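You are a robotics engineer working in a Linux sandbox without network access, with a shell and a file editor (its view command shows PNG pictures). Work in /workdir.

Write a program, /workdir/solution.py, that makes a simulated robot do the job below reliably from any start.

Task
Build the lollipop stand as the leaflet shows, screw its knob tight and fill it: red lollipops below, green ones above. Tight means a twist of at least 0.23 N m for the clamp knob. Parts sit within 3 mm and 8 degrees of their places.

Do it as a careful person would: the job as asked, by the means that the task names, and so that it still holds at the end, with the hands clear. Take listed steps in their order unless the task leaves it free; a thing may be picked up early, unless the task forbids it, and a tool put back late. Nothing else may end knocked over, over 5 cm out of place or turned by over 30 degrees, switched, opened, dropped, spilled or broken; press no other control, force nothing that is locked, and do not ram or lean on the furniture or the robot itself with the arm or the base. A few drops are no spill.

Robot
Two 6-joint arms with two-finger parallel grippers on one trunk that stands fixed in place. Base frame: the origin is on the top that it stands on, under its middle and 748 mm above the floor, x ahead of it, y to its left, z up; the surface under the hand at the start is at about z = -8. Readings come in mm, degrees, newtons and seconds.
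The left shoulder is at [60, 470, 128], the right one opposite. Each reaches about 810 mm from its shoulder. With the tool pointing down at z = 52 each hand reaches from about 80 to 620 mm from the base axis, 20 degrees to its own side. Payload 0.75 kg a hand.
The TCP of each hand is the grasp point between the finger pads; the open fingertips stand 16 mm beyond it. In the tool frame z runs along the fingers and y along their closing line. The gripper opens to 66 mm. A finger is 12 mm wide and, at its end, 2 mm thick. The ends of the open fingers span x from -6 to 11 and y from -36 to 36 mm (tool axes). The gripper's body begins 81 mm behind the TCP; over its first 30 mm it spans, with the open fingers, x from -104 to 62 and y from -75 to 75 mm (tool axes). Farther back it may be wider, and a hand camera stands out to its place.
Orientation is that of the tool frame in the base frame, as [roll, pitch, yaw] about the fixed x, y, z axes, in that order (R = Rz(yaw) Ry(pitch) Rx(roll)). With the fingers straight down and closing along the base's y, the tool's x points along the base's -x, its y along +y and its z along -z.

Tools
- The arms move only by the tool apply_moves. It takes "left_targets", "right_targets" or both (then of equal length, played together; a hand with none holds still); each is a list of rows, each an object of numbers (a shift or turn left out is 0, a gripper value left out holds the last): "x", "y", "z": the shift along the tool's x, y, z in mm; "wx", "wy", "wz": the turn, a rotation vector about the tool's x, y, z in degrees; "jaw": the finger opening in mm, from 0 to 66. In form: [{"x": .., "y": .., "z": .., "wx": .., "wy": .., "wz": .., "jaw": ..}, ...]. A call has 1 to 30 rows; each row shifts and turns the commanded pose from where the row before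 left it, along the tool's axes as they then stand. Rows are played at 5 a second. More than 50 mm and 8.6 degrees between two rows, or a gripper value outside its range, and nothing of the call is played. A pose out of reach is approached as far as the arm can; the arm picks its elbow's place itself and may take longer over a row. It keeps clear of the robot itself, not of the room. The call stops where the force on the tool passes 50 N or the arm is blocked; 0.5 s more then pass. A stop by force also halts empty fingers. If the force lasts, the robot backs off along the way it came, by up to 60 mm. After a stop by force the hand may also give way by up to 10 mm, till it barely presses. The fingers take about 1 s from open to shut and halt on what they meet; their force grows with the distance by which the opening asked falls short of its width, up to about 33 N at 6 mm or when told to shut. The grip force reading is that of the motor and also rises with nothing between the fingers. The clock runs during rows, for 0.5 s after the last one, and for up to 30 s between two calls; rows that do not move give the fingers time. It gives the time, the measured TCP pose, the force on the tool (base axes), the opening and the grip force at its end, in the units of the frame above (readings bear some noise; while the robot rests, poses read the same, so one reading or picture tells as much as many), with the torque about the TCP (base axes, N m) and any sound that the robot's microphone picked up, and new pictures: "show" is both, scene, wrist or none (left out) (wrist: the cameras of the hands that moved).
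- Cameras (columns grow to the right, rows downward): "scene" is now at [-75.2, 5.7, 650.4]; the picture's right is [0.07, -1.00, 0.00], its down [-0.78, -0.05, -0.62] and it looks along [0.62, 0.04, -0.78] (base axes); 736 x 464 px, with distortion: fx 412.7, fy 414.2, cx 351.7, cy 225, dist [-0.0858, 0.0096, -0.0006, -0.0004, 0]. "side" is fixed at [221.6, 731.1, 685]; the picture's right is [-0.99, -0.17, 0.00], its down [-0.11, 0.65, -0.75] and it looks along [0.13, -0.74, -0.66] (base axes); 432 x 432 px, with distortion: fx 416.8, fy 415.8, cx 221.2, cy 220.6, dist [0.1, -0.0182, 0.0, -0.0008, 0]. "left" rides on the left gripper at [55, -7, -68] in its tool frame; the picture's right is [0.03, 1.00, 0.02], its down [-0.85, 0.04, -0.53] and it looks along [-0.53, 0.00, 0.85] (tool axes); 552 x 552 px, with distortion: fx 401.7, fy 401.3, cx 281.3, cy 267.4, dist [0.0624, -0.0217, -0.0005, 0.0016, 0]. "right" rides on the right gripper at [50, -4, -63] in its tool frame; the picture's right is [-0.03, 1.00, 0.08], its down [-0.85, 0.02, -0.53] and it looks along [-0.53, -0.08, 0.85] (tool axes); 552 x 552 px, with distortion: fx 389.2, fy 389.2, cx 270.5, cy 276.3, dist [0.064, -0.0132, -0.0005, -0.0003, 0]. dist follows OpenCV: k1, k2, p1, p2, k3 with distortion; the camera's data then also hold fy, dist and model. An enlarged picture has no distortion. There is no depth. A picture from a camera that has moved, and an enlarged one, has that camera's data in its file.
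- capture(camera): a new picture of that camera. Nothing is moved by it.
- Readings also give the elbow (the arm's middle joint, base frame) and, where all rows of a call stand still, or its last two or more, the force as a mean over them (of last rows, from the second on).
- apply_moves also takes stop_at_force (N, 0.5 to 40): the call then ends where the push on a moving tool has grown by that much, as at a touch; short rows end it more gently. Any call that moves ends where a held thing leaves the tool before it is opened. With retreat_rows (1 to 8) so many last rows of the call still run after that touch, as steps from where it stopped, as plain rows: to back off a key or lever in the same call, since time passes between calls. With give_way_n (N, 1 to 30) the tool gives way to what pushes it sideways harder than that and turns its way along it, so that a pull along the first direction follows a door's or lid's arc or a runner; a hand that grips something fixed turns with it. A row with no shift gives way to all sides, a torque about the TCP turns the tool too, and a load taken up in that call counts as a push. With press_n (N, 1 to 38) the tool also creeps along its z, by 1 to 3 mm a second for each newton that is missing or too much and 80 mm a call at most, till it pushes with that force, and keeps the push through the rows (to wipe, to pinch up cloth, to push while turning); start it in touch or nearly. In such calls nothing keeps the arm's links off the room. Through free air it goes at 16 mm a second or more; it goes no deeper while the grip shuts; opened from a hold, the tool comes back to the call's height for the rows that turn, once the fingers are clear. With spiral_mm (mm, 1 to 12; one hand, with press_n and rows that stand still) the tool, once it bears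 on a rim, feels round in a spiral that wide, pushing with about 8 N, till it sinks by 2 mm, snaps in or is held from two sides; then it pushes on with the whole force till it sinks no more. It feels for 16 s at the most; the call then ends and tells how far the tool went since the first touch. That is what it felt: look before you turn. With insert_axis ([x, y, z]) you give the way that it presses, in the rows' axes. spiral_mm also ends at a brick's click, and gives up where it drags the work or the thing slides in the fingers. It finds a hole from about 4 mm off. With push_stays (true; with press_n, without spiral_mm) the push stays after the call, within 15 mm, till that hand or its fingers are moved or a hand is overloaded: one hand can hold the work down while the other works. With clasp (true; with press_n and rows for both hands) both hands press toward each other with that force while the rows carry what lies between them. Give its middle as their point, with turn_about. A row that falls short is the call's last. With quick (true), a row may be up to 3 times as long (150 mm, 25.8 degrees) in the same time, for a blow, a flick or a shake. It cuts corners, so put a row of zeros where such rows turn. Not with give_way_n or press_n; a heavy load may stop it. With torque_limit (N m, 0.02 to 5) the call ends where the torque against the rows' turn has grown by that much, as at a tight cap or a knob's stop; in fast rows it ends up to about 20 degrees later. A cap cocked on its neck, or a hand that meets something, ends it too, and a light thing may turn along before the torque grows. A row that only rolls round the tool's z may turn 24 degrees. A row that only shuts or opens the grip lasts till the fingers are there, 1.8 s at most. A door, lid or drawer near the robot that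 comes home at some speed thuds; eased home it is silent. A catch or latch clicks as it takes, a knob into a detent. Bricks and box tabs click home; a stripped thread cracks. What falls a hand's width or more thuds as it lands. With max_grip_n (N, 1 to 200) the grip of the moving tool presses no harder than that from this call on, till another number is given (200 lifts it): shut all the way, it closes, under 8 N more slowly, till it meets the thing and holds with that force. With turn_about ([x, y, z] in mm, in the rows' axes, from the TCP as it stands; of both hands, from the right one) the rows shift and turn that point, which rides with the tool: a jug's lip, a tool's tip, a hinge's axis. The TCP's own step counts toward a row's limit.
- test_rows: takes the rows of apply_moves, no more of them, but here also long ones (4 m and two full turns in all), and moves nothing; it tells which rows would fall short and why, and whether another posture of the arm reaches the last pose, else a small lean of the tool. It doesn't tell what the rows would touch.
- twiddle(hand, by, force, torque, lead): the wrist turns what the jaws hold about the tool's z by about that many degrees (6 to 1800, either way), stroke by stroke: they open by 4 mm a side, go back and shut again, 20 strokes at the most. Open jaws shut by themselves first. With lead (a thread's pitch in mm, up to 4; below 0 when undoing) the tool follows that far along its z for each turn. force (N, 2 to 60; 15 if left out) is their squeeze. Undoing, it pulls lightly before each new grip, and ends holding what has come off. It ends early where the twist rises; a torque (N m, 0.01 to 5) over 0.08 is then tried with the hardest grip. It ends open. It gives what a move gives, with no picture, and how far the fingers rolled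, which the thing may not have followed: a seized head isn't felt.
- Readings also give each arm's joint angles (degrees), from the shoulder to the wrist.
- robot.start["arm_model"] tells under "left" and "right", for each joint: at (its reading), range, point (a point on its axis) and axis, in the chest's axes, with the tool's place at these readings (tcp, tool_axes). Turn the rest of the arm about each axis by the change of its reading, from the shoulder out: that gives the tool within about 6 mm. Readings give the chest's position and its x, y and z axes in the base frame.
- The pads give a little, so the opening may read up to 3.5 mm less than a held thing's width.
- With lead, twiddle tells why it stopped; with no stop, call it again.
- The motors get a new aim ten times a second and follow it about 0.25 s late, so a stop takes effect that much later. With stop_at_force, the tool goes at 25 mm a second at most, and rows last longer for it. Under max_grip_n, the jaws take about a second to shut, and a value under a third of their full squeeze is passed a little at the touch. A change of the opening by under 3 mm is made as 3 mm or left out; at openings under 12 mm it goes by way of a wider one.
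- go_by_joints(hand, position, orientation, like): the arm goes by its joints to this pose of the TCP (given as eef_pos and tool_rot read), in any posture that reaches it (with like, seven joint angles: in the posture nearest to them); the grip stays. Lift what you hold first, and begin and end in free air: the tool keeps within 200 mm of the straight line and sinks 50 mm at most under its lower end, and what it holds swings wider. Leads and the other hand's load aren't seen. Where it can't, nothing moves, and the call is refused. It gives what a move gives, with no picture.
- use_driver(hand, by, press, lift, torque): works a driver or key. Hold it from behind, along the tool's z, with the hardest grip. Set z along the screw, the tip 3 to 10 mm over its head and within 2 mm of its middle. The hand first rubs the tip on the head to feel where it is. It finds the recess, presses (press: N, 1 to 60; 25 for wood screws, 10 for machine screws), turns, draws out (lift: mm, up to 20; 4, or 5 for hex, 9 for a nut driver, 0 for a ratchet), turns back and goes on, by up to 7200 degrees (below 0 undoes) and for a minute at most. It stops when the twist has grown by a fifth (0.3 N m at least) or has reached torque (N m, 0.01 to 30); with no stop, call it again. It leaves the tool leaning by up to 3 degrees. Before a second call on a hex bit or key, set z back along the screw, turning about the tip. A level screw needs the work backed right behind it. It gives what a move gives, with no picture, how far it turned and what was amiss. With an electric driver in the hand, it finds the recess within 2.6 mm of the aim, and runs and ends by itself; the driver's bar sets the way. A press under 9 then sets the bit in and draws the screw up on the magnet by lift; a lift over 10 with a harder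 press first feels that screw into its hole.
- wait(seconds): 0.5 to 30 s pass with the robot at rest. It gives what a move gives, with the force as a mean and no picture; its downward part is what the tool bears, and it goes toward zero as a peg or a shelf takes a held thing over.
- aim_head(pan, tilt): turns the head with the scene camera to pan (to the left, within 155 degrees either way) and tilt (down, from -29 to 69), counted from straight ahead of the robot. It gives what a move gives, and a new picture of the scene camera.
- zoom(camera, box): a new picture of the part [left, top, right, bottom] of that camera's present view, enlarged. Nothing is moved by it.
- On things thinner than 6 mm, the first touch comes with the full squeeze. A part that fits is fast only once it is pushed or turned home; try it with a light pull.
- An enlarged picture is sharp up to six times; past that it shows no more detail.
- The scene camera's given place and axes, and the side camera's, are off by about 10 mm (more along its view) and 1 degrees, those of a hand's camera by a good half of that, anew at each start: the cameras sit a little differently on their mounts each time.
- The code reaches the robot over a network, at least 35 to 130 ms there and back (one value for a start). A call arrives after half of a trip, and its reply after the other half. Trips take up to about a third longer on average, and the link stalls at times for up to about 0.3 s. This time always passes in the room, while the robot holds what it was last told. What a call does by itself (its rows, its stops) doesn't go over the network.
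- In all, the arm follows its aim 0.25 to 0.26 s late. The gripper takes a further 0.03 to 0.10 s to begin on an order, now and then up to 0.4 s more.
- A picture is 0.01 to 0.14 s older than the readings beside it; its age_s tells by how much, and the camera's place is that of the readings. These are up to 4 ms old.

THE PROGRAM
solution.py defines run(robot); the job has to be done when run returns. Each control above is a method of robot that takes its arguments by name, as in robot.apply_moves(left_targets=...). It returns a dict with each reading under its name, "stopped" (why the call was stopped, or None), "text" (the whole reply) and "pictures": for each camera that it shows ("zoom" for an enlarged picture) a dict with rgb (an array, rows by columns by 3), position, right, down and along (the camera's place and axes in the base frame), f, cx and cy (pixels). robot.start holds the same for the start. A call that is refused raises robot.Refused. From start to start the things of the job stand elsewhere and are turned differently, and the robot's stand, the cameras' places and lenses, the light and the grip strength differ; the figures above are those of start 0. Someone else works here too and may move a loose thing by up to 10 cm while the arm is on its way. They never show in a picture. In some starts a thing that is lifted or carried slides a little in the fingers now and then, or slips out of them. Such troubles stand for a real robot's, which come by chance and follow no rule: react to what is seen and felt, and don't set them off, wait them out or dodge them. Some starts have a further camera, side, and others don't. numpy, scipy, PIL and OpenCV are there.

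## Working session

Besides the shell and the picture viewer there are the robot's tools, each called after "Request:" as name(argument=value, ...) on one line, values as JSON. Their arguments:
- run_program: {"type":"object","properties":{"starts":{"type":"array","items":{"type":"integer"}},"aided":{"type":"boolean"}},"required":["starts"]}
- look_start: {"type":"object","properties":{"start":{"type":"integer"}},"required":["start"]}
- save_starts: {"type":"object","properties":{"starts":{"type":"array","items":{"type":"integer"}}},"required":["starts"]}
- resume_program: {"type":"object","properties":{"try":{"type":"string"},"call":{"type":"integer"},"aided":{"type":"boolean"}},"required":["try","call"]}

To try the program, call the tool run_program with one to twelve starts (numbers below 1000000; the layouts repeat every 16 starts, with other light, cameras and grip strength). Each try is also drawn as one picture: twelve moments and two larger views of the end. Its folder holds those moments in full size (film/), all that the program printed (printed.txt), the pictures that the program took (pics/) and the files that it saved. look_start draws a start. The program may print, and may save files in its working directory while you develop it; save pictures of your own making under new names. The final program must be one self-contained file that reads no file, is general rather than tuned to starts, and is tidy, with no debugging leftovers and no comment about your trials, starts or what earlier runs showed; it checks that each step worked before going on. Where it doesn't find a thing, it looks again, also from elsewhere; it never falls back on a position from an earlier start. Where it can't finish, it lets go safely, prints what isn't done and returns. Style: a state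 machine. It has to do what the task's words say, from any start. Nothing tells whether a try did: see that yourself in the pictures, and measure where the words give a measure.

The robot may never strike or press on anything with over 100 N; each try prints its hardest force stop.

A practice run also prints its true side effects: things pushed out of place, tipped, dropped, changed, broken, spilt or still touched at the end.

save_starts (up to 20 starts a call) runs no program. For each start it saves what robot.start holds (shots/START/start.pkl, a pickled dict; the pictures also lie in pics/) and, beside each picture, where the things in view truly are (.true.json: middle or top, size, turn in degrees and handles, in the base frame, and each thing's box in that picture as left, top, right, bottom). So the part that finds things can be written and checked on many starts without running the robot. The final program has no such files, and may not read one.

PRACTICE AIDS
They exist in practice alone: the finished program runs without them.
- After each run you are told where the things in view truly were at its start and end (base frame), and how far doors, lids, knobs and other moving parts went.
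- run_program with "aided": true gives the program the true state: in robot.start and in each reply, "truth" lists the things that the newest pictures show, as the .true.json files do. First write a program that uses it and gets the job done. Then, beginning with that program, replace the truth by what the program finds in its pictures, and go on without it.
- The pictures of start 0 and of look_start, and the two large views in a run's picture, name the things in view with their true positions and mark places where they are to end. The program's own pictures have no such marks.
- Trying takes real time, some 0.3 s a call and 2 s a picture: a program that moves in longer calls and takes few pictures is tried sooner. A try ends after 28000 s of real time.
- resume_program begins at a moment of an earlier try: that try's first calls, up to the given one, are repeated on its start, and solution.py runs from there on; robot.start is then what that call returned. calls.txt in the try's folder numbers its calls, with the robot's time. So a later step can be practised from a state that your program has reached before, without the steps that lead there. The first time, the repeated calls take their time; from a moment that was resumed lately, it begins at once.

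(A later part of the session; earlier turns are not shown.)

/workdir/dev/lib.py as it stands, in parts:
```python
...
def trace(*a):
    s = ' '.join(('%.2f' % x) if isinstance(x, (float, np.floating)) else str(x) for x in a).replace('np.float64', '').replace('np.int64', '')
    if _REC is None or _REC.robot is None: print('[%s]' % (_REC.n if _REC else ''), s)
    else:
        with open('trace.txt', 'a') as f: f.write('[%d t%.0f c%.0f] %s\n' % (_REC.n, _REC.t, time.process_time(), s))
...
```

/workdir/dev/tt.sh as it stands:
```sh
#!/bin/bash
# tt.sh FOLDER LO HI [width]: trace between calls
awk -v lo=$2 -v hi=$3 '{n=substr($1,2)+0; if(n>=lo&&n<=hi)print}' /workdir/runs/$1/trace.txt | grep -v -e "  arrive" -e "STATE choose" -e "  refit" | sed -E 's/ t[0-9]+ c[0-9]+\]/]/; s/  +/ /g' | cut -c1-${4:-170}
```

View /workdir/dev/m.png

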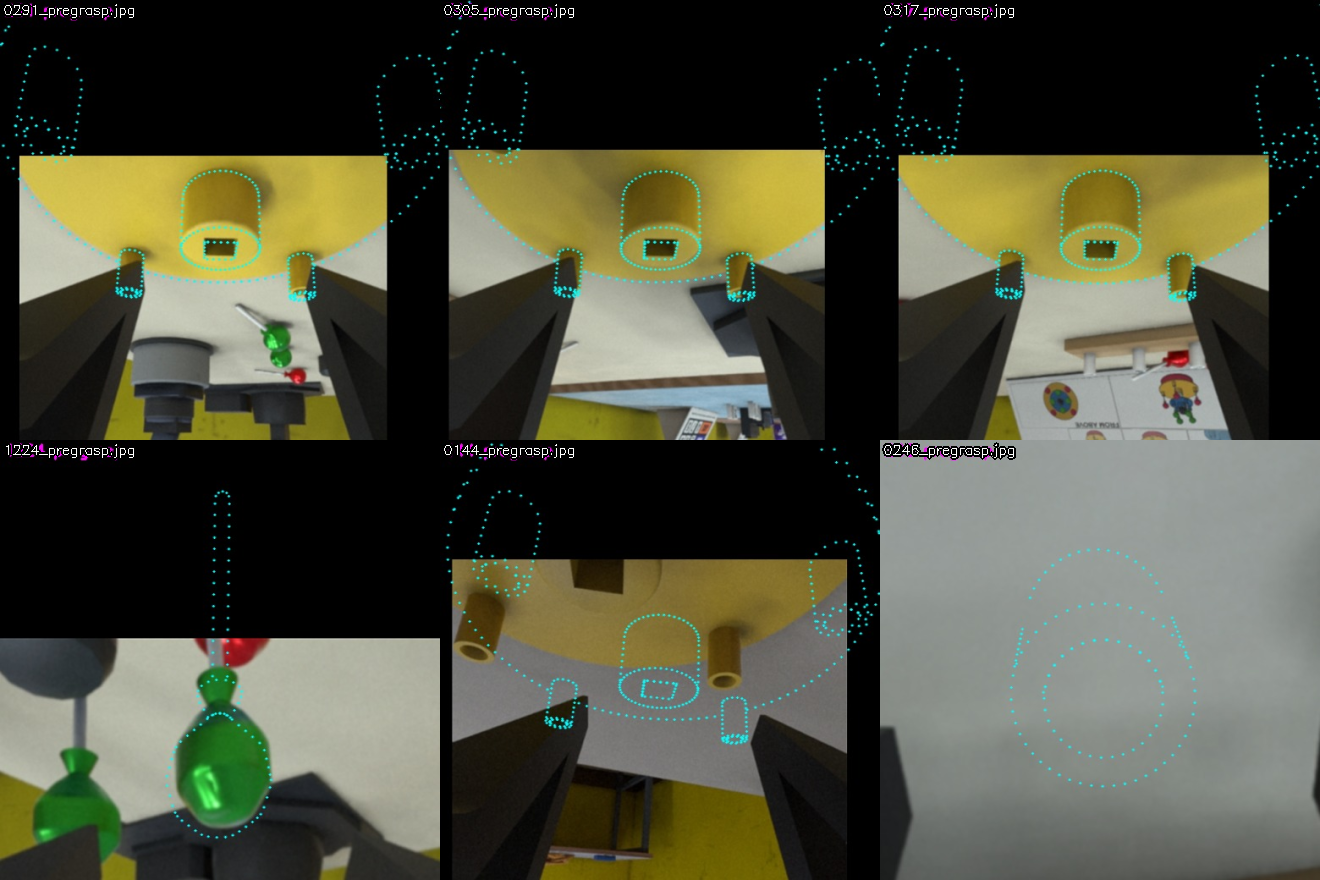

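```bash
cd /workdir/dev; cat src/45_fit.py; sed -n 1,120p src/40_pictures.py
```

```text
# -------------------------------------------------------------- fitting bodies to pictures

Edges = namedtuple("Edges", "points normals offsets worth pixel")


def edges_near(body, picture, reach, around):
    """For each visible point of the body's outline, the picture's best edges within reach."""
    solids = [solid for solid in body.solids if solid.colour]
    outlines = [solid.outline(body.inward(picture.eye)) for solid in solids]
    points, normals, outer = (np.concatenate(column) for column in zip(*outlines))
    colours = np.repeat([solid.colour for solid in solids], [len(part[0]) for part in outlines])
    points, normals = body.outward(points), normals @ body.pose[:3, :3].T
    keep = picture.shows(points, around) & ~Crowd([body]).hides(picture.eye, points)
    if keep.sum() < 10:
        return None
    points, normals, outer, colours = points[keep], normals[keep], outer[keep], colours[keep]
    pixel = max(norm(points.mean(0) - picture.eye) / picture.focal[0], 0.25)
    count = math.ceil(2 * reach / pixel) + 5
    offsets = np.arange(-count, count + 1) * pixel / 2
    rgb = picture.colours(points[:, None] + offsets[:, None] * normals[:, None])
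    change = np.log(rgb[:, 4:] + 15) - np.log(rgb[:, :-4] + 15)
    strength = norm(change, axis=2)
    peaks = (strength[:, 3:-3] > strength[:, 2:-4]) & (strength[:, 3:-3] >= strength[:, 4:-2])
    worth = peaks * (1 - np.exp(-(strength[:, 3:-3] / 0.16) ** 1.5))
    for colour in set(colours):
        rows = colours == colour
        if colour in ("hole", "black"):
            fitting = (change[rows, 3:-3].sum(2) > 0) | ~outer[rows, None]
        else:
            fitting = is_colour(rgb[rows, :-10], colour)
        worth[rows] *= np.where(fitting, 1, 0.2)
    best = np.argsort(-worth, axis=1)[:, :5]
    return Edges(points, normals, offsets[best + 5], np.take_along_axis(worth, best, 1),
                 np.full(len(points), pixel))


def fit(body, pictures, around, slide, swing, grow=0.0):
    """The body moved to where its outline lies on the pictures' edges, and the share that does.

    slide and swing are the expected errors along and about the base's axes, in mm and degrees;
    grow is that of the scale.  The crowd around may hide parts of the body."""
    spread = np.r_[slide * np.ones(3), swing * np.ones(3) * DEG, grow]
    size = max(norm(solid.corners, axis=1).max() for solid in body.solids) * body.scale
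    gone, share = np.zeros(7), 0.0
    for part in (1, 0.25):
        reach = min(2.2 * part * (spread[:3].max() + spread[3:].max() * size) + 1, 60)
        found = [edges_near(body, picture, reach, around) for picture in pictures]
        if not any(found):
            return body, 0.0
        points, normals, offsets, worth, pixel = map(np.concatenate, zip(*filter(None, found)))
        levers = points - body.place
        slopes = np.c_[normals, np.cross(levers, normals), (levers * normals).sum(1)]
        sharp = (0.45 + 0.6 * pixel)[:, None]

        def support(steps, blur):
            misses = offsets - (steps @ slopes.T)[..., None]
            return worth / (1 + (misses / (sharp + blur * reach / 6)) ** 2) ** 2

        def score(steps, blur):
            unlikely = (((steps + gone) / (spread + 1e-9)) ** 2).sum(-1)
            return support(steps, blur).max(-1).mean(-1) - 0.002 * unlikely

        step = best_step(score, spread, 6, 150) if part == 1 else np.zeros(7)
        for _ in range(6):
            weights = support(step, 0) / sharp ** 2 / 4
            scaled = slopes * spread
            stiffness = scaled.T @ (scaled * weights.sum(1, keepdims=True)) + np.eye(7)
            pull = scaled.T @ (weights * offsets).sum(1) - gone / (spread + 1e-9)
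            step = spread * np.linalg.solve(stiffness, pull)
        share = support(step, 0).max(-1).mean()
        gone = gone + step
        body = body.at(nudged(body.pose, step), 1 + step[6])
    return body, share


def best_fit(bodies, *arguments):
    return max((fit(body, *arguments) for body in bodies), key=lambda result: result[1])


def centred(pictures, body, around, slide, swing=0):
    """Those pictures that show the body, each with its camera shifted to see it just there."""
    kept = []
    for picture in pictures:
        found, share = fit(body, [picture], around, slide, swing)
        trace("  centred", found.place - body.place, share) if VERBOSE else 0  # DEV
        if share > 0.33:
            kept.append(copy.copy(picture))
            kept[-1].pose = shift(body.place - found.place) @ picture.pose
    return kept


def head_votes(colour, radius, places, picture, around=None, known=None):
    """For each place, how much the picture looks like a lollipop's head there, from -1 to 1.

    What the crowd around hides does not count, nor what is in line with the known things."""
    sight = unit(places - picture.eye)[:, None]
    across = unit(np.cross(sight, picture.pose[:3, 1]))
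    turns = np.arange(0, 360, 30)[:, None] * DEG
    ring = radius * (across * np.cos(turns) + np.cross(sight, across) * np.sin(turns))
    points = places[:, None] + 0.72 * ring
    inner, outer = picture.colours(points), picture.colours(points + 0.56 * ring)
    contrast = np.tanh(norm(np.log((inner + 15) / (outer + 15)), axis=2) / 0.4)
    votes = np.where(is_colour(inner, colour), contrast, -1) * picture.covers(points)
    if around:
        points = (points - 0.7 * radius * sight).reshape(-1, 3)
        counts = picture.shows(points, around) & ~known.hides(picture.eye, 2 * points - picture.eye)
        votes *= counts.reshape(votes.shape)
    return votes.mean(1)


def crossed_heads(colour, scale, layers, pictures, things):
    """New heads among the things, at those places of the layers where two views agree on one."""
    hopes = [sum(np.maximum(head_votes(colour, HEAD * scale, layer, picture), -0.2)
                 for picture in pictures) for layer in layers]
    places = np.vstack(layers)[np.argsort(-np.concatenate(hopes))[:1200]]
    around = Crowd(things)
    known = [thing for thing in things if thing.solids[0].colour == colour]
    for _ in range(6):
        votes = np.array([head_votes(colour, HEAD * scale, places, picture, around, Crowd(known))
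                          for picture in pictures])
        for other in known:
            votes *= norm(places - other.place, axis=1) > 1.5 * HEAD
        best = np.argmax(votes.sum(0) - places[:, 2] / 200)
        trace("  head", colour, places[best], votes[:, best]) if votes[:, best].sum() > 0.4 else 0  # DEV
        if votes[:, best].sum() < 0.85:
            return
        known.append(Body(colour + " head", shift(places[best]), scale))
        eyes = [picture.eye for picture, vote in zip(pictures, votes[:, best]) if vote > 0.3]
        if views_cross(eyes, places[best]) and has_room(known[-1], around, 0.6):
            yield known[-1]


def views_cross(eyes, place):
    return any(math.sin(angle(a - place, b - place)) > 0.55 for a, b in itertools.combinations(eyes, 2))


def has_room(body, around, size):
    """Whether the body, shrunk to that size, keeps out of the crowd."""
    return Crowd([body.at(body.pose, size)]).gap(around, 1) > 0.01


def stick_support(lollipop, picture, ways, around):
    """For each way from the head, how much the picture looks like a wrapper and a stick there."""
    stations = np.r_[16, 19, np.linspace(25, STICK - 2, 10), STICK + 4] * lollipop.scale
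    points = lollipop.place + ways[:, None] * stations[:, None]
    across = unit(np.cross(ways, lollipop.place - picture.eye))[:, None]
    middle, left, right = (picture.colours(points + side * across) for side in (0, -3.6, 3.6))
    contrast = np.log((middle + 15) / (left + 15)) * np.log((middle + 15) / (right + 15))
    support = np.tanh(np.sqrt(np.maximum(contrast.sum(2), 0)) / 0.2) * is_colour(middle, "white")
    support[:, :2] = is_colour(middle[:, :2], lollipop.kind)
    head = Crowd([Body(lollipop.kind + " head", lollipop.pose, lollipop.scale)])
    points = points.reshape(-1, 3)
    seen = picture.shows(points, around) & ~head.hides(picture.eye, 2 * points - picture.eye, 1)
    return ((support - 0.3) * seen.reshape(support.shape)) @ np.r_[1.5, 1.5, [1] * 10, -1]


def fit_lollipop(guesses, pictures, around, slide, ways):
    """A lollipop's pose from guesses at its head and the ways in which its stick may point."""
    kind, scale = guesses[0].kind, guesses[0].scale
    heads = [Body(kind + " head", guess.pose, scale) for guess in guesses]
    lollipop = Body(kind, best_fit(heads, pictures, around, slide, 0)[0].pose, scale)
    ways = ways(lollipop.place)
    support = sum(stick_support(lollipop, picture, ways, around) for picture in pictures)
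    trials = []
    for _ in range(3):
        way = ways[support.argmax()]
        trials.append(lollipop.at(pointing(lollipop.place, -way)))
        support[angle(ways, way) < 8 * DEG] = -math.inf
    lollipop, share = best_fit(trials, pictures, around, np.minimum(slide, 0.7), 2)
    return lollipop.at(pointing(lollipop.place, lollipop.axis)), share


@functools.cache
def all_ways(count=6000):
    """Unit vectors spread evenly over the sphere."""
    heights, turns = np.linspace(-1, 1, count), np.arange(count) * math.pi * (3 - math.sqrt(5))
    return np.c_[np.sqrt(1 - heights ** 2)[:, None] * np.c_[np.cos(turns), np.sin(turns)], heights]


# ---------------------------------------------------------------------------- pictures

# hue and its tolerance in degrees, least and most saturation
COLOURS = {"red": (-2, 22, 0.5, 1), "green": (120, 45, 0.42, 1), "blue": (215, 30, 0.45, 1),
           "yellow": (48, 15, 0.6, 1), "wood": (31, 18, 0.2, 0.7), "white": (0, 180, 0, 0.35),
           "metal": (0, 180, 0, 0.6)}


def is_colour(rgb, colour):
    """Which pixels of an image have the colour."""
    hue, tolerance, least, most = COLOURS[colour]
    hsv = cv2.cvtColor(rgb.astype(np.float32) + 3, cv2.COLOR_RGB2HSV)
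    return ((abs((hsv[..., 0] - hue + 180) % 360 - 180) <= tolerance)
            & (hsv[..., 1] >= least) & (hsv[..., 1] <= most))


class Picture:
    """An image with its camera's lens and pose."""

    def __init__(self, data, pose=None, screens=(), arm=None):
        self.rgb = cv2.GaussianBlur(np.ascontiguousarray(data["rgb"]), (0, 0), 0.7)
        self.size = np.array(self.rgb.shape[1::-1])
        self.focal = np.array([data["f"], data.get("fy", data["f"])])
        self.centre = np.array([data["cx"], data["cy"]]) - 0.5
        self.bend = np.array(data.get("dist", np.zeros(5)), float)
        self.screens = Crowd(screens)   # the robot's bodies as they stood in the view
        if pose is None:
            pose = shift(data["position"])
            axes = np.array([data["right"], data["down"], data["along"]]).T
            pose[:3, :3] = Rotation.from_matrix(axes).as_matrix()
        self.pose, self.arm = pose, arm

    @property
    def eye(self):
        return self.pose[:3, 3]

    def distorted(self, flat):
        x, y = flat[..., :1], flat[..., 1:]
        k1, k2, p1, p2, k3 = self.bend
        r = np.minimum(x * x + y * y, 3)
        return (flat * (1 + r * (k1 + r * (k2 + r * k3)) + 2 * (p1 * y + p2 * x))
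                + r * np.array([p2, p1]))

    def pixels(self, points, pose=None):
        local = put(inv(self.pose if pose is None else pose), points)
        flat = np.clip(local[..., :2] / np.maximum(local[..., 2:], 1e-3), -4, 4)
        return self.distorted(flat) * self.focal + self.centre

    def bearings(self, pixels):
        """Unit vectors through the pixels, in the camera's axes."""
        bent = (np.asarray(pixels, float) - self.centre) / self.focal
        flat = bent.copy()
        for _ in range(12):
            flat += bent - self.distorted(flat)
        return unit(np.concatenate([flat, np.ones_like(flat[..., :1])], -1))

    def on_level(self, bearings, height):
        """Where the bearings meet the level plane at that height."""
        rays = bearings @ self.pose[:3, :3].T
        return self.eye + rays * (height - self.eye[2]) / np.minimum(rays[..., 2:], -1e-3)

    def covers(self, points, border=2, pose=None):
        pixels = self.pixels(points, pose)
        return ((pixels >= border) & (pixels <= self.size - 1 - border)).all(-1)

    def shows(self, points, around):
        """Which of the points are in the picture, hidden neither by the robot nor by the crowd."""
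        return (self.covers(points) & ~self.screens.hides(self.eye, points, 2)
                & ~around.hides(self.eye, points))

    def colours(self, points):
        """The colours that show at a two-dimensional array of points."""
        return cv2.remap(self.rgb, self.pixels(points).astype(np.float32), None, cv2.INTER_LINEAR,
                         borderMode=cv2.BORDER_REPLICATE).astype(np.float32)


def find_heads(picture, colour, height, tolerance=0.25):
    """Bearings of the round patches that are as large as a lollipop's head at that height."""
    mask = is_colour(picture.rgb, colour).astype(np.uint8)
    found = []
    for contour in cv2.findContours(mask, cv2.RETR_EXTERNAL, cv2.CHAIN_APPROX_NONE)[0]:
        pixels = contour[:, 0]
        rim = picture.bearings(pixels[((pixels > 0) & (pixels < picture.size - 1)).all(1)])
        while len(rim) >= 14:
            circle = best_circle(picture, rim, height, tolerance)
            if circle is None:
                break
            middle, on_it = circle
            inside = picture.pixels(unit(rim[on_it] * 3 + middle), np.eye(4)).round().astype(int)
            inside = np.clip(inside, 0, picture.size - 1)
            if mask[inside[:, 1], inside[:, 0]].mean() > 0.7:
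                found.append(middle)
            rim = rim[~on_it]
    return found


def best_circle(picture, rim, height, tolerance):
    """The middle of the head-sized circle that most of the rim's bearings lie on, and which do."""
    pixel = rim[:, 2].mean() ** 1.5 / picture.focal[0]
    wanted = HEAD / norm(picture.on_level(unit(rim.mean(0)), height) - picture.eye)
    stride = min(len(rim) / 3, 1.6 * wanted / pixel)
    picks = RANDOM.uniform(0, len(rim), 150) + stride * RANDOM.uniform(0.6, 1.2, (3, 150)).cumsum(0)
    a, b, c = rim[picks.astype(int) % len(rim)]
    middles = unit(np.cross(b - a, c - a))
    middles *= np.sign(middles[:, 2:])
    radii = angle(middles, a)
    slack = max(0.7 * pixel, 0.06 * wanted)
    votes = abs(np.arccos(np.clip(middles @ rim.T, -1, 1)) - radii[:, None]) < slack
    votes[abs((radii + pixel / 2) / wanted - 1) > tolerance] = False
    on_it = votes[votes.sum(1).argmax()]
    for _ in range(3):
        if on_it.sum() < 12:
            return None
        middle = unit(np.linalg.lstsq(rim[on_it], np.ones(on_it.sum()), rcond=None)[0])
        radius = angle(rim[on_it], middle).mean()
        on_it = abs(angle(rim, middle) - radius) < 1.4 * slack
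    fits = abs((radius + pixel / 2) / wanted - 1) < tolerance
    return (middle, on_it) if fits and on_it.sum() * pixel > 2.7 * radius else None
```

```bash
cd /workdir/dev; cat devtools.py | head -150; cat t38.py
```

```text
# ---- development aids (never part of the final program)
import os, pickle, time, sys, traceback
np.set_printoptions(precision=2, suppress=True, linewidth=220)
cv2.setNumThreads(1)
_REC = None
def trace(*a):
    s = ' '.join(('%.2f' % x) if isinstance(x, (float, np.floating)) else str(x) for x in a).replace('np.float64', '').replace('np.int64', '')
    if _REC is None or _REC.robot is None: print('[%s]' % (_REC.n if _REC else ''), s)
    else:
        with open('trace.txt', 'a') as f: f.write('[%d t%.0f c%.0f] %s\n' % (_REC.n, _REC.t, time.process_time(), s))
def _pack(r):
    r = dict(r); r['pictures'] = {k: dict(p, rgb=cv2.imencode('.png', np.ascontiguousarray(p['rgb']), [cv2.IMWRITE_PNG_COMPRESSION, 1])[1]) for k, p in (r.get('pictures') or {}).items()}
    return r
def _unpack(r):
    r = dict(r); r['pictures'] = {k: dict(p, rgb=cv2.imdecode(p['rgb'], 1)) for k, p in r['pictures'].items()}
    return r
def load_call(folder, n):
    name, k, r = pickle.load(open('%s/rec/%04d.pkl' % (folder, n), 'rb'))
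    return name, k, (_unpack(r) if isinstance(r, dict) else r)
class EndOfRecord(BaseException): pass
class Recorder:
    """Records every call of the real robot, or replays a record (robot=None)."""
    def __init__(s, robot, folder='.', n=0):
        global _REC
        _REC = s; s.robot, s.folder, s.n, s.t = robot, folder, n, 0
        if robot is None:
            s.Refused = type('Refused', (Exception,), {}); s.start = load_call(folder, n)[2]
        else:
            os.makedirs('rec', exist_ok=True); s.Refused = robot.Refused; s.start = robot.start; s._save('start', {}, robot.start)
        s.last = s.start
    def _save(s, name, k, r):
        pickle.dump((name, k, _pack(r) if isinstance(r, dict) else r), open('rec/%04d.pkl' % s.n, 'wb'))
    def __reduce__(s): return (int, ())
    def __getattr__(s, name):
        def call(**k):
            s.n += 1
            if s.robot is None:
                if not os.path.exists('%s/rec/%04d.pkl' % (s.folder, s.n)): raise EndOfRecord()
                nm, k0, r = load_call(s.folder, s.n)
                if nm != name: raise EndOfRecord('diverged at %d: %s for %s' % (s.n, name, nm))
                if isinstance(r, str): raise s.Refused(r)
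            else:
                try: r = getattr(s.robot, name)(**k)
                except s.Refused as e:
                    s._save(name, k, str(e)); trace('REFUSED', name, e); raise
                s._save(name, k, r)
            s.t = r.get('t', s.t); s.last = r
            return r
        return call
class _P(pickle.Pickler):
    def persistent_id(s, o):
        if isinstance(o, Recorder): return ('robot',)
        if isinstance(o, type) and globals().get(o.__name__) is o: return ('class', o.__name__)
        if isinstance(o, list):
            for k, v in SHAPES.items():
                if v is o: return ('shape', k)
        if o is RANDOM: return ('random',)
class _U(pickle.Unpickler):
    def persistent_load(s, p):
        return _REC if p[0] == 'robot' else RANDOM if p[0] == 'random' else SHAPES[p[1]] if p[0] == 'shape' else globals()[p[1]]
def snapshot(obj):
    if _REC is not None and _REC.robot is not None:
        _P(open('rec/state%04d.pkl' % _REC.n, 'wb')).dump((obj, RANDOM.bit_generator.state))
def restore(folder, n):
    obj, RANDOM.bit_generator.state = _U(open('%s/rec/state%04d.pkl' % (folder, n), 'rb')).load()
    return obj


NAMES={'large tier':'large tier','small tier':'small tier','spacer sleeve':'sleeve','clamp knob':'knob','lollipop stand foot':'foot','red lollipop':'red','green lollipop':'green','lollipop holder':'holder','leaflet':'leaflet'}
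def truth_bodies(T, s=None):
    out=[]
    s = s or [t['size'][0] for t in T if t['name']=='large tier'][0]/150
    for t in T:
        k=NAMES[t['name']]; c=np.array([*t['centre'][:2],t['foot_top_z'][0]]); P=shift(c)@turn(Z*t['yaw']*DEG)
        if k=='leaflet':
            w=t['size'][0]/420; P=P@turn(Z*90*DEG)
            if P[0,0]<0: P=P@turn(Z*np.pi)
            out.append(Body(k,P@shift(-X*96.5*w),w))
        elif k in('red','green'): out.append(Body(k,shift(t['centre'])@shift(Z*4),s))
        else: out.append(Body(k,P,s))
    return out


def overlay(p, bodies, crop=None, size=None, dots=True):
    im=np.ascontiguousarray(p.rgb[...,::-1]); k=1; o=np.zeros(2)
    if crop is not None:
        c,r=crop; u=p.pixels(np.asarray(c,float)); w=r*p.focal[0]/max(put(inv(p.pose),np.asarray(c,float))[2],1); k=size/2/w; o=u-w
        im=cv2.warpAffine(im,np.array([[k,0,-k*o[0]],[0,k,-k*o[1]]]),(size,size),flags=cv2.INTER_CUBIC)
    else: im=im.copy()
    C=Crowd(bodies)
    for b in bodies if dots else []:
        for s in b.solids:
            if not s.colour: continue
            P=b.outward(s.outline(b.inward(p.eye))[0]); P=P[~C.hides(p.eye,P)]
            for u in (p.pixels(P)-o)*k:
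                if abs(u).max()<3000: cv2.circle(im,tuple(np.round(u*8).astype(int)),7,(255,255,0) if s.colour!='blue' else (0,255,255),-1,cv2.LINE_AA,3)
    return im


VERBOSE=False
def show(name, pictures, bodies, ball=None):
    if _REC is None or not pictures: return
    c, r = ball or extent(joined(bodies)); r += 12
    ims = [overlay(p, bodies, (c, r), 520) for p in pictures]
    d = 'dbg' if _REC.robot is not None else '/workdir/dev/dbg'
    os.makedirs(d, exist_ok=True)
    im = np.hstack(ims); cv2.putText(im, '%d %s' % (_REC.n, name), (5, 18), 0, 0.6, (255, 0, 255), 2)
    cv2.imwrite('%s/%04d_%s.jpg' % (d, _REC.n, name), im, [cv2.IMWRITE_JPEG_QUALITY, 92])
def checkpoint(job): pass
def resume(robot, folder, n):
    Recorder(robot, n=n); job = restore('/workdir/runs/' + folder, n)
    for a in job.rig.arms:
        if not hasattr(a, 'nominal'): a.nominal = shift([60, 470 if a.side == 'left' else -470, 127.9])
        if 'left_eef_pos' in robot.start: a.note(robot.start)
    return job
def resume_any(robot, moments):
    """moments: (folder, n); picks the one whose recorded readings are those of robot.start"""
    def miss(m):
        n = m[1]
        while 'left_eef_pos' not in (r := load_call('/workdir/runs/' + m[0], n)[2]): n -= 1
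        s = robot.start if 'left_eef_pos' in robot.start else robot.test_rows(left_targets=[{'x': 0}])
        return sum(norm(np.subtract(r[k], s[k])) for k in ('left_eef_pos', 'right_eef_pos')) if 'left_eef_pos' in s else 0
    here = os.path.basename(os.getcwd()).split('_')[-1]
    moments = [m for m in moments if m[0].split('_')[-1] == here]
    return resume(robot, *(moments[0] if len(moments) == 1 else min(moments, key=miss)))
"""why no grasp: t38 FOLDER,N"""
import sys,lib,time
from lib import *
def pairs(A,B,enough):
    out=[]
    for i,(b,s) in enumerate(A.pieces):
        for j,(c,t) in enumerate(B.pieces):
            if norm(np.maximum(np.maximum(A.low[i]-B.high[j],B.low[j]-A.high[i]),0))-s.margin-t.margin<enough:
                d=distance(A.corners[i],B.corners[j])-s.margin-t.margin
                if d<enough: out.append('%s%d/%s%d'%(b.kind.split()[-1],b.solids.index(s),c.kind,c.solids.index(t)))
    return sorted(set(out))
for spec in sys.argv[1:]:
    folder,n=spec.split(','); f='/workdir/runs/'+folder; n=int(n)
    R=lib.Recorder(None,f,n); job=lib.restore(f,n); rig=job.rig; th=job.thing
    P=Planner(rig,th,job.seats); site=Site(th.pose,P.way_out()); print(folder,th.kind,th.place,th.axis,site.way)
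    t=time.time(); takes=P.options(site)[0]; print('takes',len(takes),[(round(float(t.cost),2),round(float(t.grasp.width)),t.tool[:3,2]) for t in takes[:4]],'%.1f s'%(time.time()-t))
    C=Counter()
    for g in P.grasps:
        for spin in range(0,360,15):
            arm=g.arm; tool=th.pose@turn(Z*spin*DEG)@inv(g.hold)
            if tool[2,2]>0: continue
            q=arm.reach(tool,2*DEG)
            if q is None: continue
            w='stick' if g.width<5 else 'head'
            hand=Crowd(arm.bodies(q,g.width+9)[:4],-BACK*tool[:3,2])
            why=pairs(hand,Crowd([th,rig.table]),0.2)+pairs(hand,P.obstacles[arm],0.2)
            if arm.reach(tool@shift(-BACK*Z),2*DEG) is None: why.append('reach back')
            if any(arm.reach(shift(s)@tool,2*DEG) is None for s in site.way): why.append('reach up')
            why+=pairs(Crowd(arm.bodies(q,g.width)[:4]),Crowd(arm.bodies(q)[5:]),0.2)
            C[(w,*why)]+=1
    for k,v in sorted(C.items(),key=lambda kv:(len(kv[0]),-kv[1]))[:9]: print('   ',v,*k)
```

```bash
cd /workdir/dev; export OMP_NUM_THREADS=1; ./tt.sh 042_start119 1215 1246 150 | grep -E "inspect|pre-grasp"; cat > t50.py <<'E'
import glob,re,numpy as np,collections
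D=collections.defaultdict(list)
for f in sorted(glob.glob('/workdir/runs/0[2-9]*/trace.txt')):
    if f.split('/')[3][:3]<'025': continue
    kind=None; R=[]
    for l in open(f,errors='ignore'):
        if '] plan ' in l: kind=l.split('] plan ')[1].split(' takes')[0]
        if 'STATE steady' in l: kind='steady'
        if 'pre-grasp' in l:
            v=[float(x) for x in re.findall(r'-?\d+\.\d*',l.split('pre-grasp')[1])]
            D[kind].append((np.hypot(v[0],v[1]),v[3])); R.append(np.hypot(v[0],v[1]))
    if len(R)>8: print(f.split('/')[3],'%.1f %.1f'%(np.median(R),max(R)),end=' | ')
print()
for k,v in D.items():
    A=np.array(v); print(k,len(A),np.percentile(A[:,0],[50,90,100]).round(1),np.sort(A[:,1])[:12],np.median(A[:,1]))
E
python3 t50.py; grep -h -i -E "calib|level|rms" ../runs/042_start119/trace.txt | head -5 | cut -c1-250
```

```text
[1224] pre-grasp [0.68 0.63 0. ] 0.26
[1228] STATE inspect
[1235] inspect green [141.24 55.12 7.75] [-1.1 0.43 -0.78] [ 0.29 -0.94 0.17] 11.91 -59.86 3 0.65
[1242] pre-grasp [ 0.72 -0.44 0. ] 0.72
025_start1 0.5 1.5 | 025_start105 0.5 0.9 | 025_start115 0.6 2.3 | 025_start12 0.6 1.4 | 025_start14 0.7 1.2 | 025_start2 0.9 2.4 | 025_start8 0.5 1.5 | 033_start1 0.3 1.1 | 033_start105 0.4 1.1 | 033_start113 0.5 1.2 | 033_start115 0.8 1.9 | 033_start124 0.4 1.3 | 033_start138 0.6 2.4 | 033_start14 0.7 2.1 | 033_start154 0.5 1.4 | 034_start115 0.7 1.6 | 034_start119 1.6 3.4 | 034_start13 0.5 1.4 | 034_start131 0.6 1.5 | 034_start136 0.5 1.5 | 034_start137 0.5 2.0 | 034_start139 0.3 0.8 | 034_start15 0.7 1.4 | 042_start119 1.5 3.3 | 042_start15 0.6 1.0 | 042_start160 0.5 1.4 | 042_start162 0.5 2.3 | 042_start164 0.8 1.2 | 042_start165 0.4 1.3 | 042_start166 0.5 0.8 | 042_start172 0.7 1.5 | 
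red 176 [0.6 1.2 3.4] [0.33 0.4  0.4  0.42 0.45 0.49 0.52 0.52 0.53 0.53 0.53 0.54] 0.655
large tier 35 [0.9 2.7 3.3] [0.07 0.26 0.27 0.38 0.41 0.43 0.46 0.46 0.48 0.5  0.5  0.5 ] 0.57
sleeve 34 [0.5 1.1 1.5] [0.02 0.59 0.67 0.69 0.72 0.72 0.73 0.77 0.78 0.81 0.81 0.84] 0.87
small tier 34 [0.5 1.2 1.4] [0.54 0.57 0.58 0.64 0.66 0.67 0.67 0.68 0.68 0.68 0.69 0.69] 0.715
knob 46 [0.6 1.5 2.3] [0.51 0.56 0.57 0.57 0.59 0.59 0.59 0.6  0.61 0.61 0.62 0.62] 0.67
steady 31 [1.1 1.5 1.7] [0.45 0.48 0.48 0.55 0.56 0.58 0.61 0.61 0.63 0.65 0.67 0.67] 0.7
green 165 [0.5 1.3 3.1] [0.26 0.34 0.37 0.42 0.43 0.43 0.43 0.44 0.44 0.46 0.47 0.48] 0.65
None 1 [0.3 0.3 0.3] [0.68] 0.68
[1 t1 c1] STATE calibrate
[107 t125 c7] calibration 8 [(45), (58)] 0.05 0.04
[107 t125 c7] head [-7.18 -9.81  1.81] [ 0.88 -0.26  0.18] level -4.29 [-0.19 -0.29  0.03  0.42  0.26 -0.13  0.15 -0.25]
```

```bash
cd /workdir/dev; cat src/60_calibration.py; grep -n "level" src/70_survey.py src/50_rig.py; grep -h "head \[" ../runs/042_*/trace.txt | cut -c1-150; grep -h "inspect foot" ../runs/042_*/trace.txt | cut -c1-150
```

```text
# ------------------------------------------------------------------------- calibration

Sighting = namedtuple("Sighting", "shot colour bearing")


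class Calibration:
    """Finds the errors of the joints and of the cameras' places, and the table's height.

    The lollipops' heads are the landmarks.  The unknowns are, for each arm, its joints' errors,
    its camera's pose and its shoulder's pose (2 x 18), then the head camera's pose (6), the
    landmarks' common height (1), and each landmark's place (3)."""

    def __init__(self, rig):
        self.rig, self.colours, self.marks = rig, [], []
        self.shots, self.sightings, self.album = [(None, None)], [], []

    def find_marks(self):
        rig, height = self.rig, self.rig.level + HEAD
        picture = rig.picture()
        for colour in ("red", "green"):
            for rough in find_heads(picture, colour, height, 0.3):
                place = picture.on_level(rough, height)
                near = [bearing for bearing in find_heads(rig.close_up(place, 60), colour, height)
                        if angle(bearing, rough) < 0.5 * DEG]
                if near and all(norm(place - mark) > HEAD for mark in self.marks):
                    self.sightings.append(Sighting(0, colour, near[0]))
                    self.colours.append(colour)
                    self.marks.append(picture.on_level(near[0], height))
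        if len(self.marks) < 3:
            raise Setback("too few lollipops in sight to calibrate on")

    def tour(self, arm, count=14):
        """Takes pictures of the landmarks from well above the table."""
        marks, stops = np.array(self.marks), []
        for mark in itertools.islice(itertools.cycle(marks), 6 * count):
            group = marks[np.argsort(norm(marks - mark, axis=1))[:3]]
            rating, joints = self.rig.viewpoint(arm, group, (280, 460), (35, 88), count=3)
            if rating > 0.4 and len(stops) < count:
                stops.append(joints)
            if len(stops) == count:
                break
        while stops:
            nearest = np.argmin([abs(joints - arm.joints).max() for joints in stops])
            self.rig.travel(arm, stops.pop(nearest))
            picture = self.rig.picture(arm)
            self.album.append(picture)
            self.sightings += [Sighting(len(self.shots), colour, bearing)
                               for colour in ("red", "green")
                               for bearing in find_heads(picture, colour, marks[0, 2], 0.3)]
            self.shots.append((arm, arm.read))
        self.rig.travel(arm, PARKED)

    def misses(self, unknowns):
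        """For each sighting and each landmark, the angle between them along the picture's axes."""
        cameras = [nudged(self.rig.head.pose, unknowns[36:42])]
        for arm, read in self.shots[1:]:
            joints, camera, shoulder = unknowns[:36].reshape(2, 3, 6)[self.rig.arms.index(arm)]
            cameras.append(nudged(arm.shoulder, shoulder) @ inv(arm.shoulder)
                           @ arm.tool_at(read + joints) @ nudged(arm.camera, camera))
        marks = self.marks + unknowns[43:].reshape(-1, 3) + unknowns[42] * Z
        bearings = np.array([unit(put(inv(camera), marks)) for camera in cameras])
        shots, _, seen = map(np.array, zip(*self.sightings))
        return (bearings[shots] - seen[:, None])[..., :2]

    def slopes(self, unknowns, spread):
        misses = self.misses(unknowns)
        return misses, np.stack([(self.misses(unknowns + step) - misses) * 1000
                                 for step in np.diag(spread / 1000)], -1)

    def solve(self):
        of_arm = np.repeat([3 * DEG, 3 * DEG, 5, 0.5 * DEG, 4, 0.3 * DEG], 3)
        spread = np.r_[of_arm, of_arm, [10] * 3, [DEG] * 3, 6, [20, 20, 4] * len(self.marks)]
        unlike = np.array([[seen.colour != colour for colour in self.colours]
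                           for seen in self.sightings])
        owners = [np.array([self.shots[seen.shot][0] is arm for seen in self.sightings])
                  for arm in self.rig.arms]
        misses, slopes = self.slopes(0 * spread, spread)
        best, fewest = None, math.inf
        for _ in range(4):
            unknowns = 0 * spread
            for own, joints in zip(owners, (slice(0, 6), slice(18, 24))):
                unknowns[joints] = spread[joints] * rough_errors(
                    misses[own], slopes[own][..., joints], unlike[own])
            unknowns, errors = self.refine(unknowns, spread.copy(), unlike)
            strays = max((errors[own] > 0.3 * DEG).mean() if own.sum() > 15 else 1
                         for own in owners)
            if strays < fewest:
                best, fewest = unknowns, strays
            trace("calibration", len(self.marks), [o.sum() for o in owners], strays, np.median(errors) / DEG)  # DEV
            if strays < 0.25:
                break
        if fewest > 0.5:
            raise Setback("the hands' pictures do not agree with the head's")
        for arm, (joints, camera, shoulder) in zip(self.rig.arms, best[:36].reshape(2, 3, 6)):
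            arm.error = joints
            arm.camera, arm.shoulder = nudged(arm.camera, camera), nudged(arm.shoulder, shoulder)
            arm.command = None
            trace(arm.side, joints / DEG, camera[:3], camera[3:] / DEG, shoulder[:3])  # DEV
        for picture, (arm, read) in zip(self.album, self.shots[1:]):
            picture.pose = arm.tool_at(read + arm.error) @ arm.camera
            picture.screens = Crowd(arm.bodies(read + arm.error)[:2])
        self.rig.head.pose = nudged(self.rig.head.pose, best[36:42])
        self.rig.table.pose = shift((self.rig.level + best[42]) * Z)
        trace("head", best[36:39], best[39:42] / DEG, "level", self.rig.level, best[45::3])  # DEV

    def refine(self, unknowns, spread, unlike):
        """Gauss-Newton with each sighting tied to its nearest landmark, ever more strictly."""
        every = np.arange(len(self.sightings))
        trust = np.array([3 if seen.shot == 0 else 1 for seen in self.sightings])
        for number, tolerance in enumerate(np.r_[np.geomspace(2, 0.15, 9), [0.12] * 4] * DEG):
            if number == 9:
                # Heads at the commonest height lie on the table, the others on something.
                heights = unknowns[45::3] + unknowns[42]
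                crowding = np.exp(-(heights[:, None] - heights) ** 2 / 8).sum(1) - heights / 100
                unknowns[42] = heights[crowding.argmax()]
                unknowns[45::3] = heights - unknowns[42]
                spread[45::3] = np.where(abs(unknowns[45::3]) < 3, 0.4, 15)
            misses, slopes = self.slopes(unknowns, spread)
            nearest = (norm(misses, axis=2) + unlike).argmin(1)
            misses, slopes = misses[every, nearest], slopes[every, nearest]
            errors = norm(misses, axis=1)
            weights = trust / (1 + (errors / (2 * tolerance)) ** 2) / (0.6 * tolerance)
            system = (slopes * weights[:, None, None]).reshape(-1, len(spread))
            pull = system.T @ (misses * weights[:, None]).ravel() + unknowns / spread
            stiffness = system.T @ system + np.eye(len(spread))
            unknowns = unknowns - spread * np.linalg.solve(stiffness, pull)
        return unknowns, errors


def rough_errors(misses, slopes, unlike):
    """The joint errors, in units of their spread, that bring most sightings near a landmark."""
    def score(steps, blur):
        errors = norm(misses[..., None] + slopes @ steps.T, axis=2) + unlike[..., None]
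        return np.exp(-(errors.min(1) / ((2 + 2 * blur) * DEG)) ** 2).sum(0)
    return best_step(score, np.ones(6), count=600)


src/70_survey.py:23:    """Where the colour shows on a level plane, leaving out what the known bodies cover."""
src/70_survey.py:70:def resting(body, level):
src/70_survey.py:72:    return body.at(shift(Z * (level - Crowd([body]).low[:, 2].min())) @ body.pose)
src/70_survey.py:75:def guesses_at(look, patch, picture, level, scale):
src/70_survey.py:77:    bearing = picture.bearings(picture.pixels(patch[:3, 3] + (level + look.middle) * Z))
src/70_survey.py:81:            body = resting(Body(look.kind, pose, scale), level)
src/70_survey.py:83:            yield body.at(shift(picture.on_level(bearing, middle[2]) - middle) @ body.pose)
src/70_survey.py:139:        poses = [shift([x, y, self.rig.level]) @ turn(Z * heading * DEG) for x in range(440, 700, 40)
src/70_survey.py:152:    def find(self, look, picture, level):
src/70_survey.py:153:        """The best fit of a thing that rests at that level, or None."""
src/70_survey.py:156:        shown = colour_map(picture, look.colour, level + look.middle, known)
src/70_survey.py:161:            middle = patch[:3, 3] + (level + look.middle) * Z
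src/70_survey.py:163:            guesses = guesses_at(look, patch, picture, level, self.scale or 1)
src/70_survey.py:176:                if body := self.find(look, picture, self.rig.level):
src/70_survey.py:183:        height = rig.level + HEAD * self.scale
src/70_survey.py:190:                places = picture.on_level(bearing, height + np.arange(0, 125, 3)[:, None])
src/70_survey.py:209:        layers = [layer + z * Z for z in np.arange(rig.level + radius, middle[2] + 75, 3.5)]
src/70_survey.py:228:        return ways[head[2] + ways[:, 2] * STICK * self.scale > self.rig.level - 1]
src/70_survey.py:275:        plains = [np.array([x, y, self.rig.level]) for x in (450, 600, 280, 100)
src/70_survey.py:288:            pose = shift(rig.level * Z) @ patch
src/50_rig.py:20:    def level(self):
[107 t125 c7] head [-7.18 -9.81  1.81] [ 0.88 -0.26  0.18] level -4.29 [-0.19 -0.29  0.03  0.42  0.26 -0.13  0.15 -0.25]
[109 t121 c7] head [ 3.82  0.17 -7.83] [-0.86  0.41  0.3 ] level -9.56 [-0.15  0.02 -0.07  0.19  0.13  0.08 -0.03 -0.19]
[108 t129 c8] head [ 2.42 -2.03  1.36] [-0.37 -0.86  0.01] level -8.28 [-0.06 -0.07  0.23  0.24  0.02 -0.16  0.36 -0.27 -0.31]
[106 t112 c7] head [-0.38  5.27 -3.81] [-0.31 -0.11 -0.29] level -1.61 [-0.08  0.06 -0.04 -0.02 -0.11  0.12  0.23 -0.14]
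[108 t118 c7] head [ 8.66 -5.92 -6.66] [-0.75  0.11  0.73] level -3.09 [-0.16 -0.02  0.14 -0.04 -0.04  0.12  0.07 -0.06]
[107 t109 c7] head [ 8.62 -5.16  5.12] [1.32 0.53 0.32] level -4.04 [ 0.09 -0.5  -0.14  0.2  -0.11  0.1   0.59 -0.23]
[106 t127 c8] head [-6.08  8.77  4.4 ] [-1.77  0.34  0.07] level -6.17 [-0.08 -0.1   0.25 -0.04  0.03  0.27 -0.21 -0.11]
[110 t129 c8] head [-14.53   1.61  11.06] [-0.39  0.06 -0.34] level -8.89 [-0.4  12.85  0.13 -0.12  0.25 -0.08  0.29 -0.1 ]
[132 t145 c21] inspect foot [272.63  45.6   -4.27] [-0.44  0.14  0.  ] [0. 0. 1.] 0.00 58.83 2 0.57
[137 t143 c20] inspect foot [285.59  96.29  -9.54] [-0.11 -0.04  0.  ] [0. 0. 1.] 0.00 137.01 2 0.65
[136 t154 c21] inspect foot [285.27  43.94  -8.23] [-0.02 -0.17  0.  ] [0. 0. 1.] 0.00 57.99 2 0.65
[133 t134 c20] inspect foot [ 274.08 -118.47   -1.6 ] [ 0.11 -0.14  0.  ] [0. 0. 1.] 0.00 3.56 2 0.62
[136 t142 c21] inspect foot [287.45  61.94  -3.08] [-0.28 -0.15  0.  ] [0. 0. 1.] 0.00 9.25 2 0.62
[134 t131 c22] inspect foot [278.7  157.66  -3.98] [-0.09 -0.38  0.  ] [0. 0. 1.] 0.00 43.31 2 0.61
[134 t150 c22] inspect foot [326.46 -76.94  -6.18] [-0.45  0.08  0.  ] [0. 0. 1.] 0.00 51.75 2 0.61
[137 t151 c21] inspect foot [296.59  30.87  -8.87] [-0.61  0.06  0.  ] [0. 0. 1.] 0.00 34.13 2 0.65
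```

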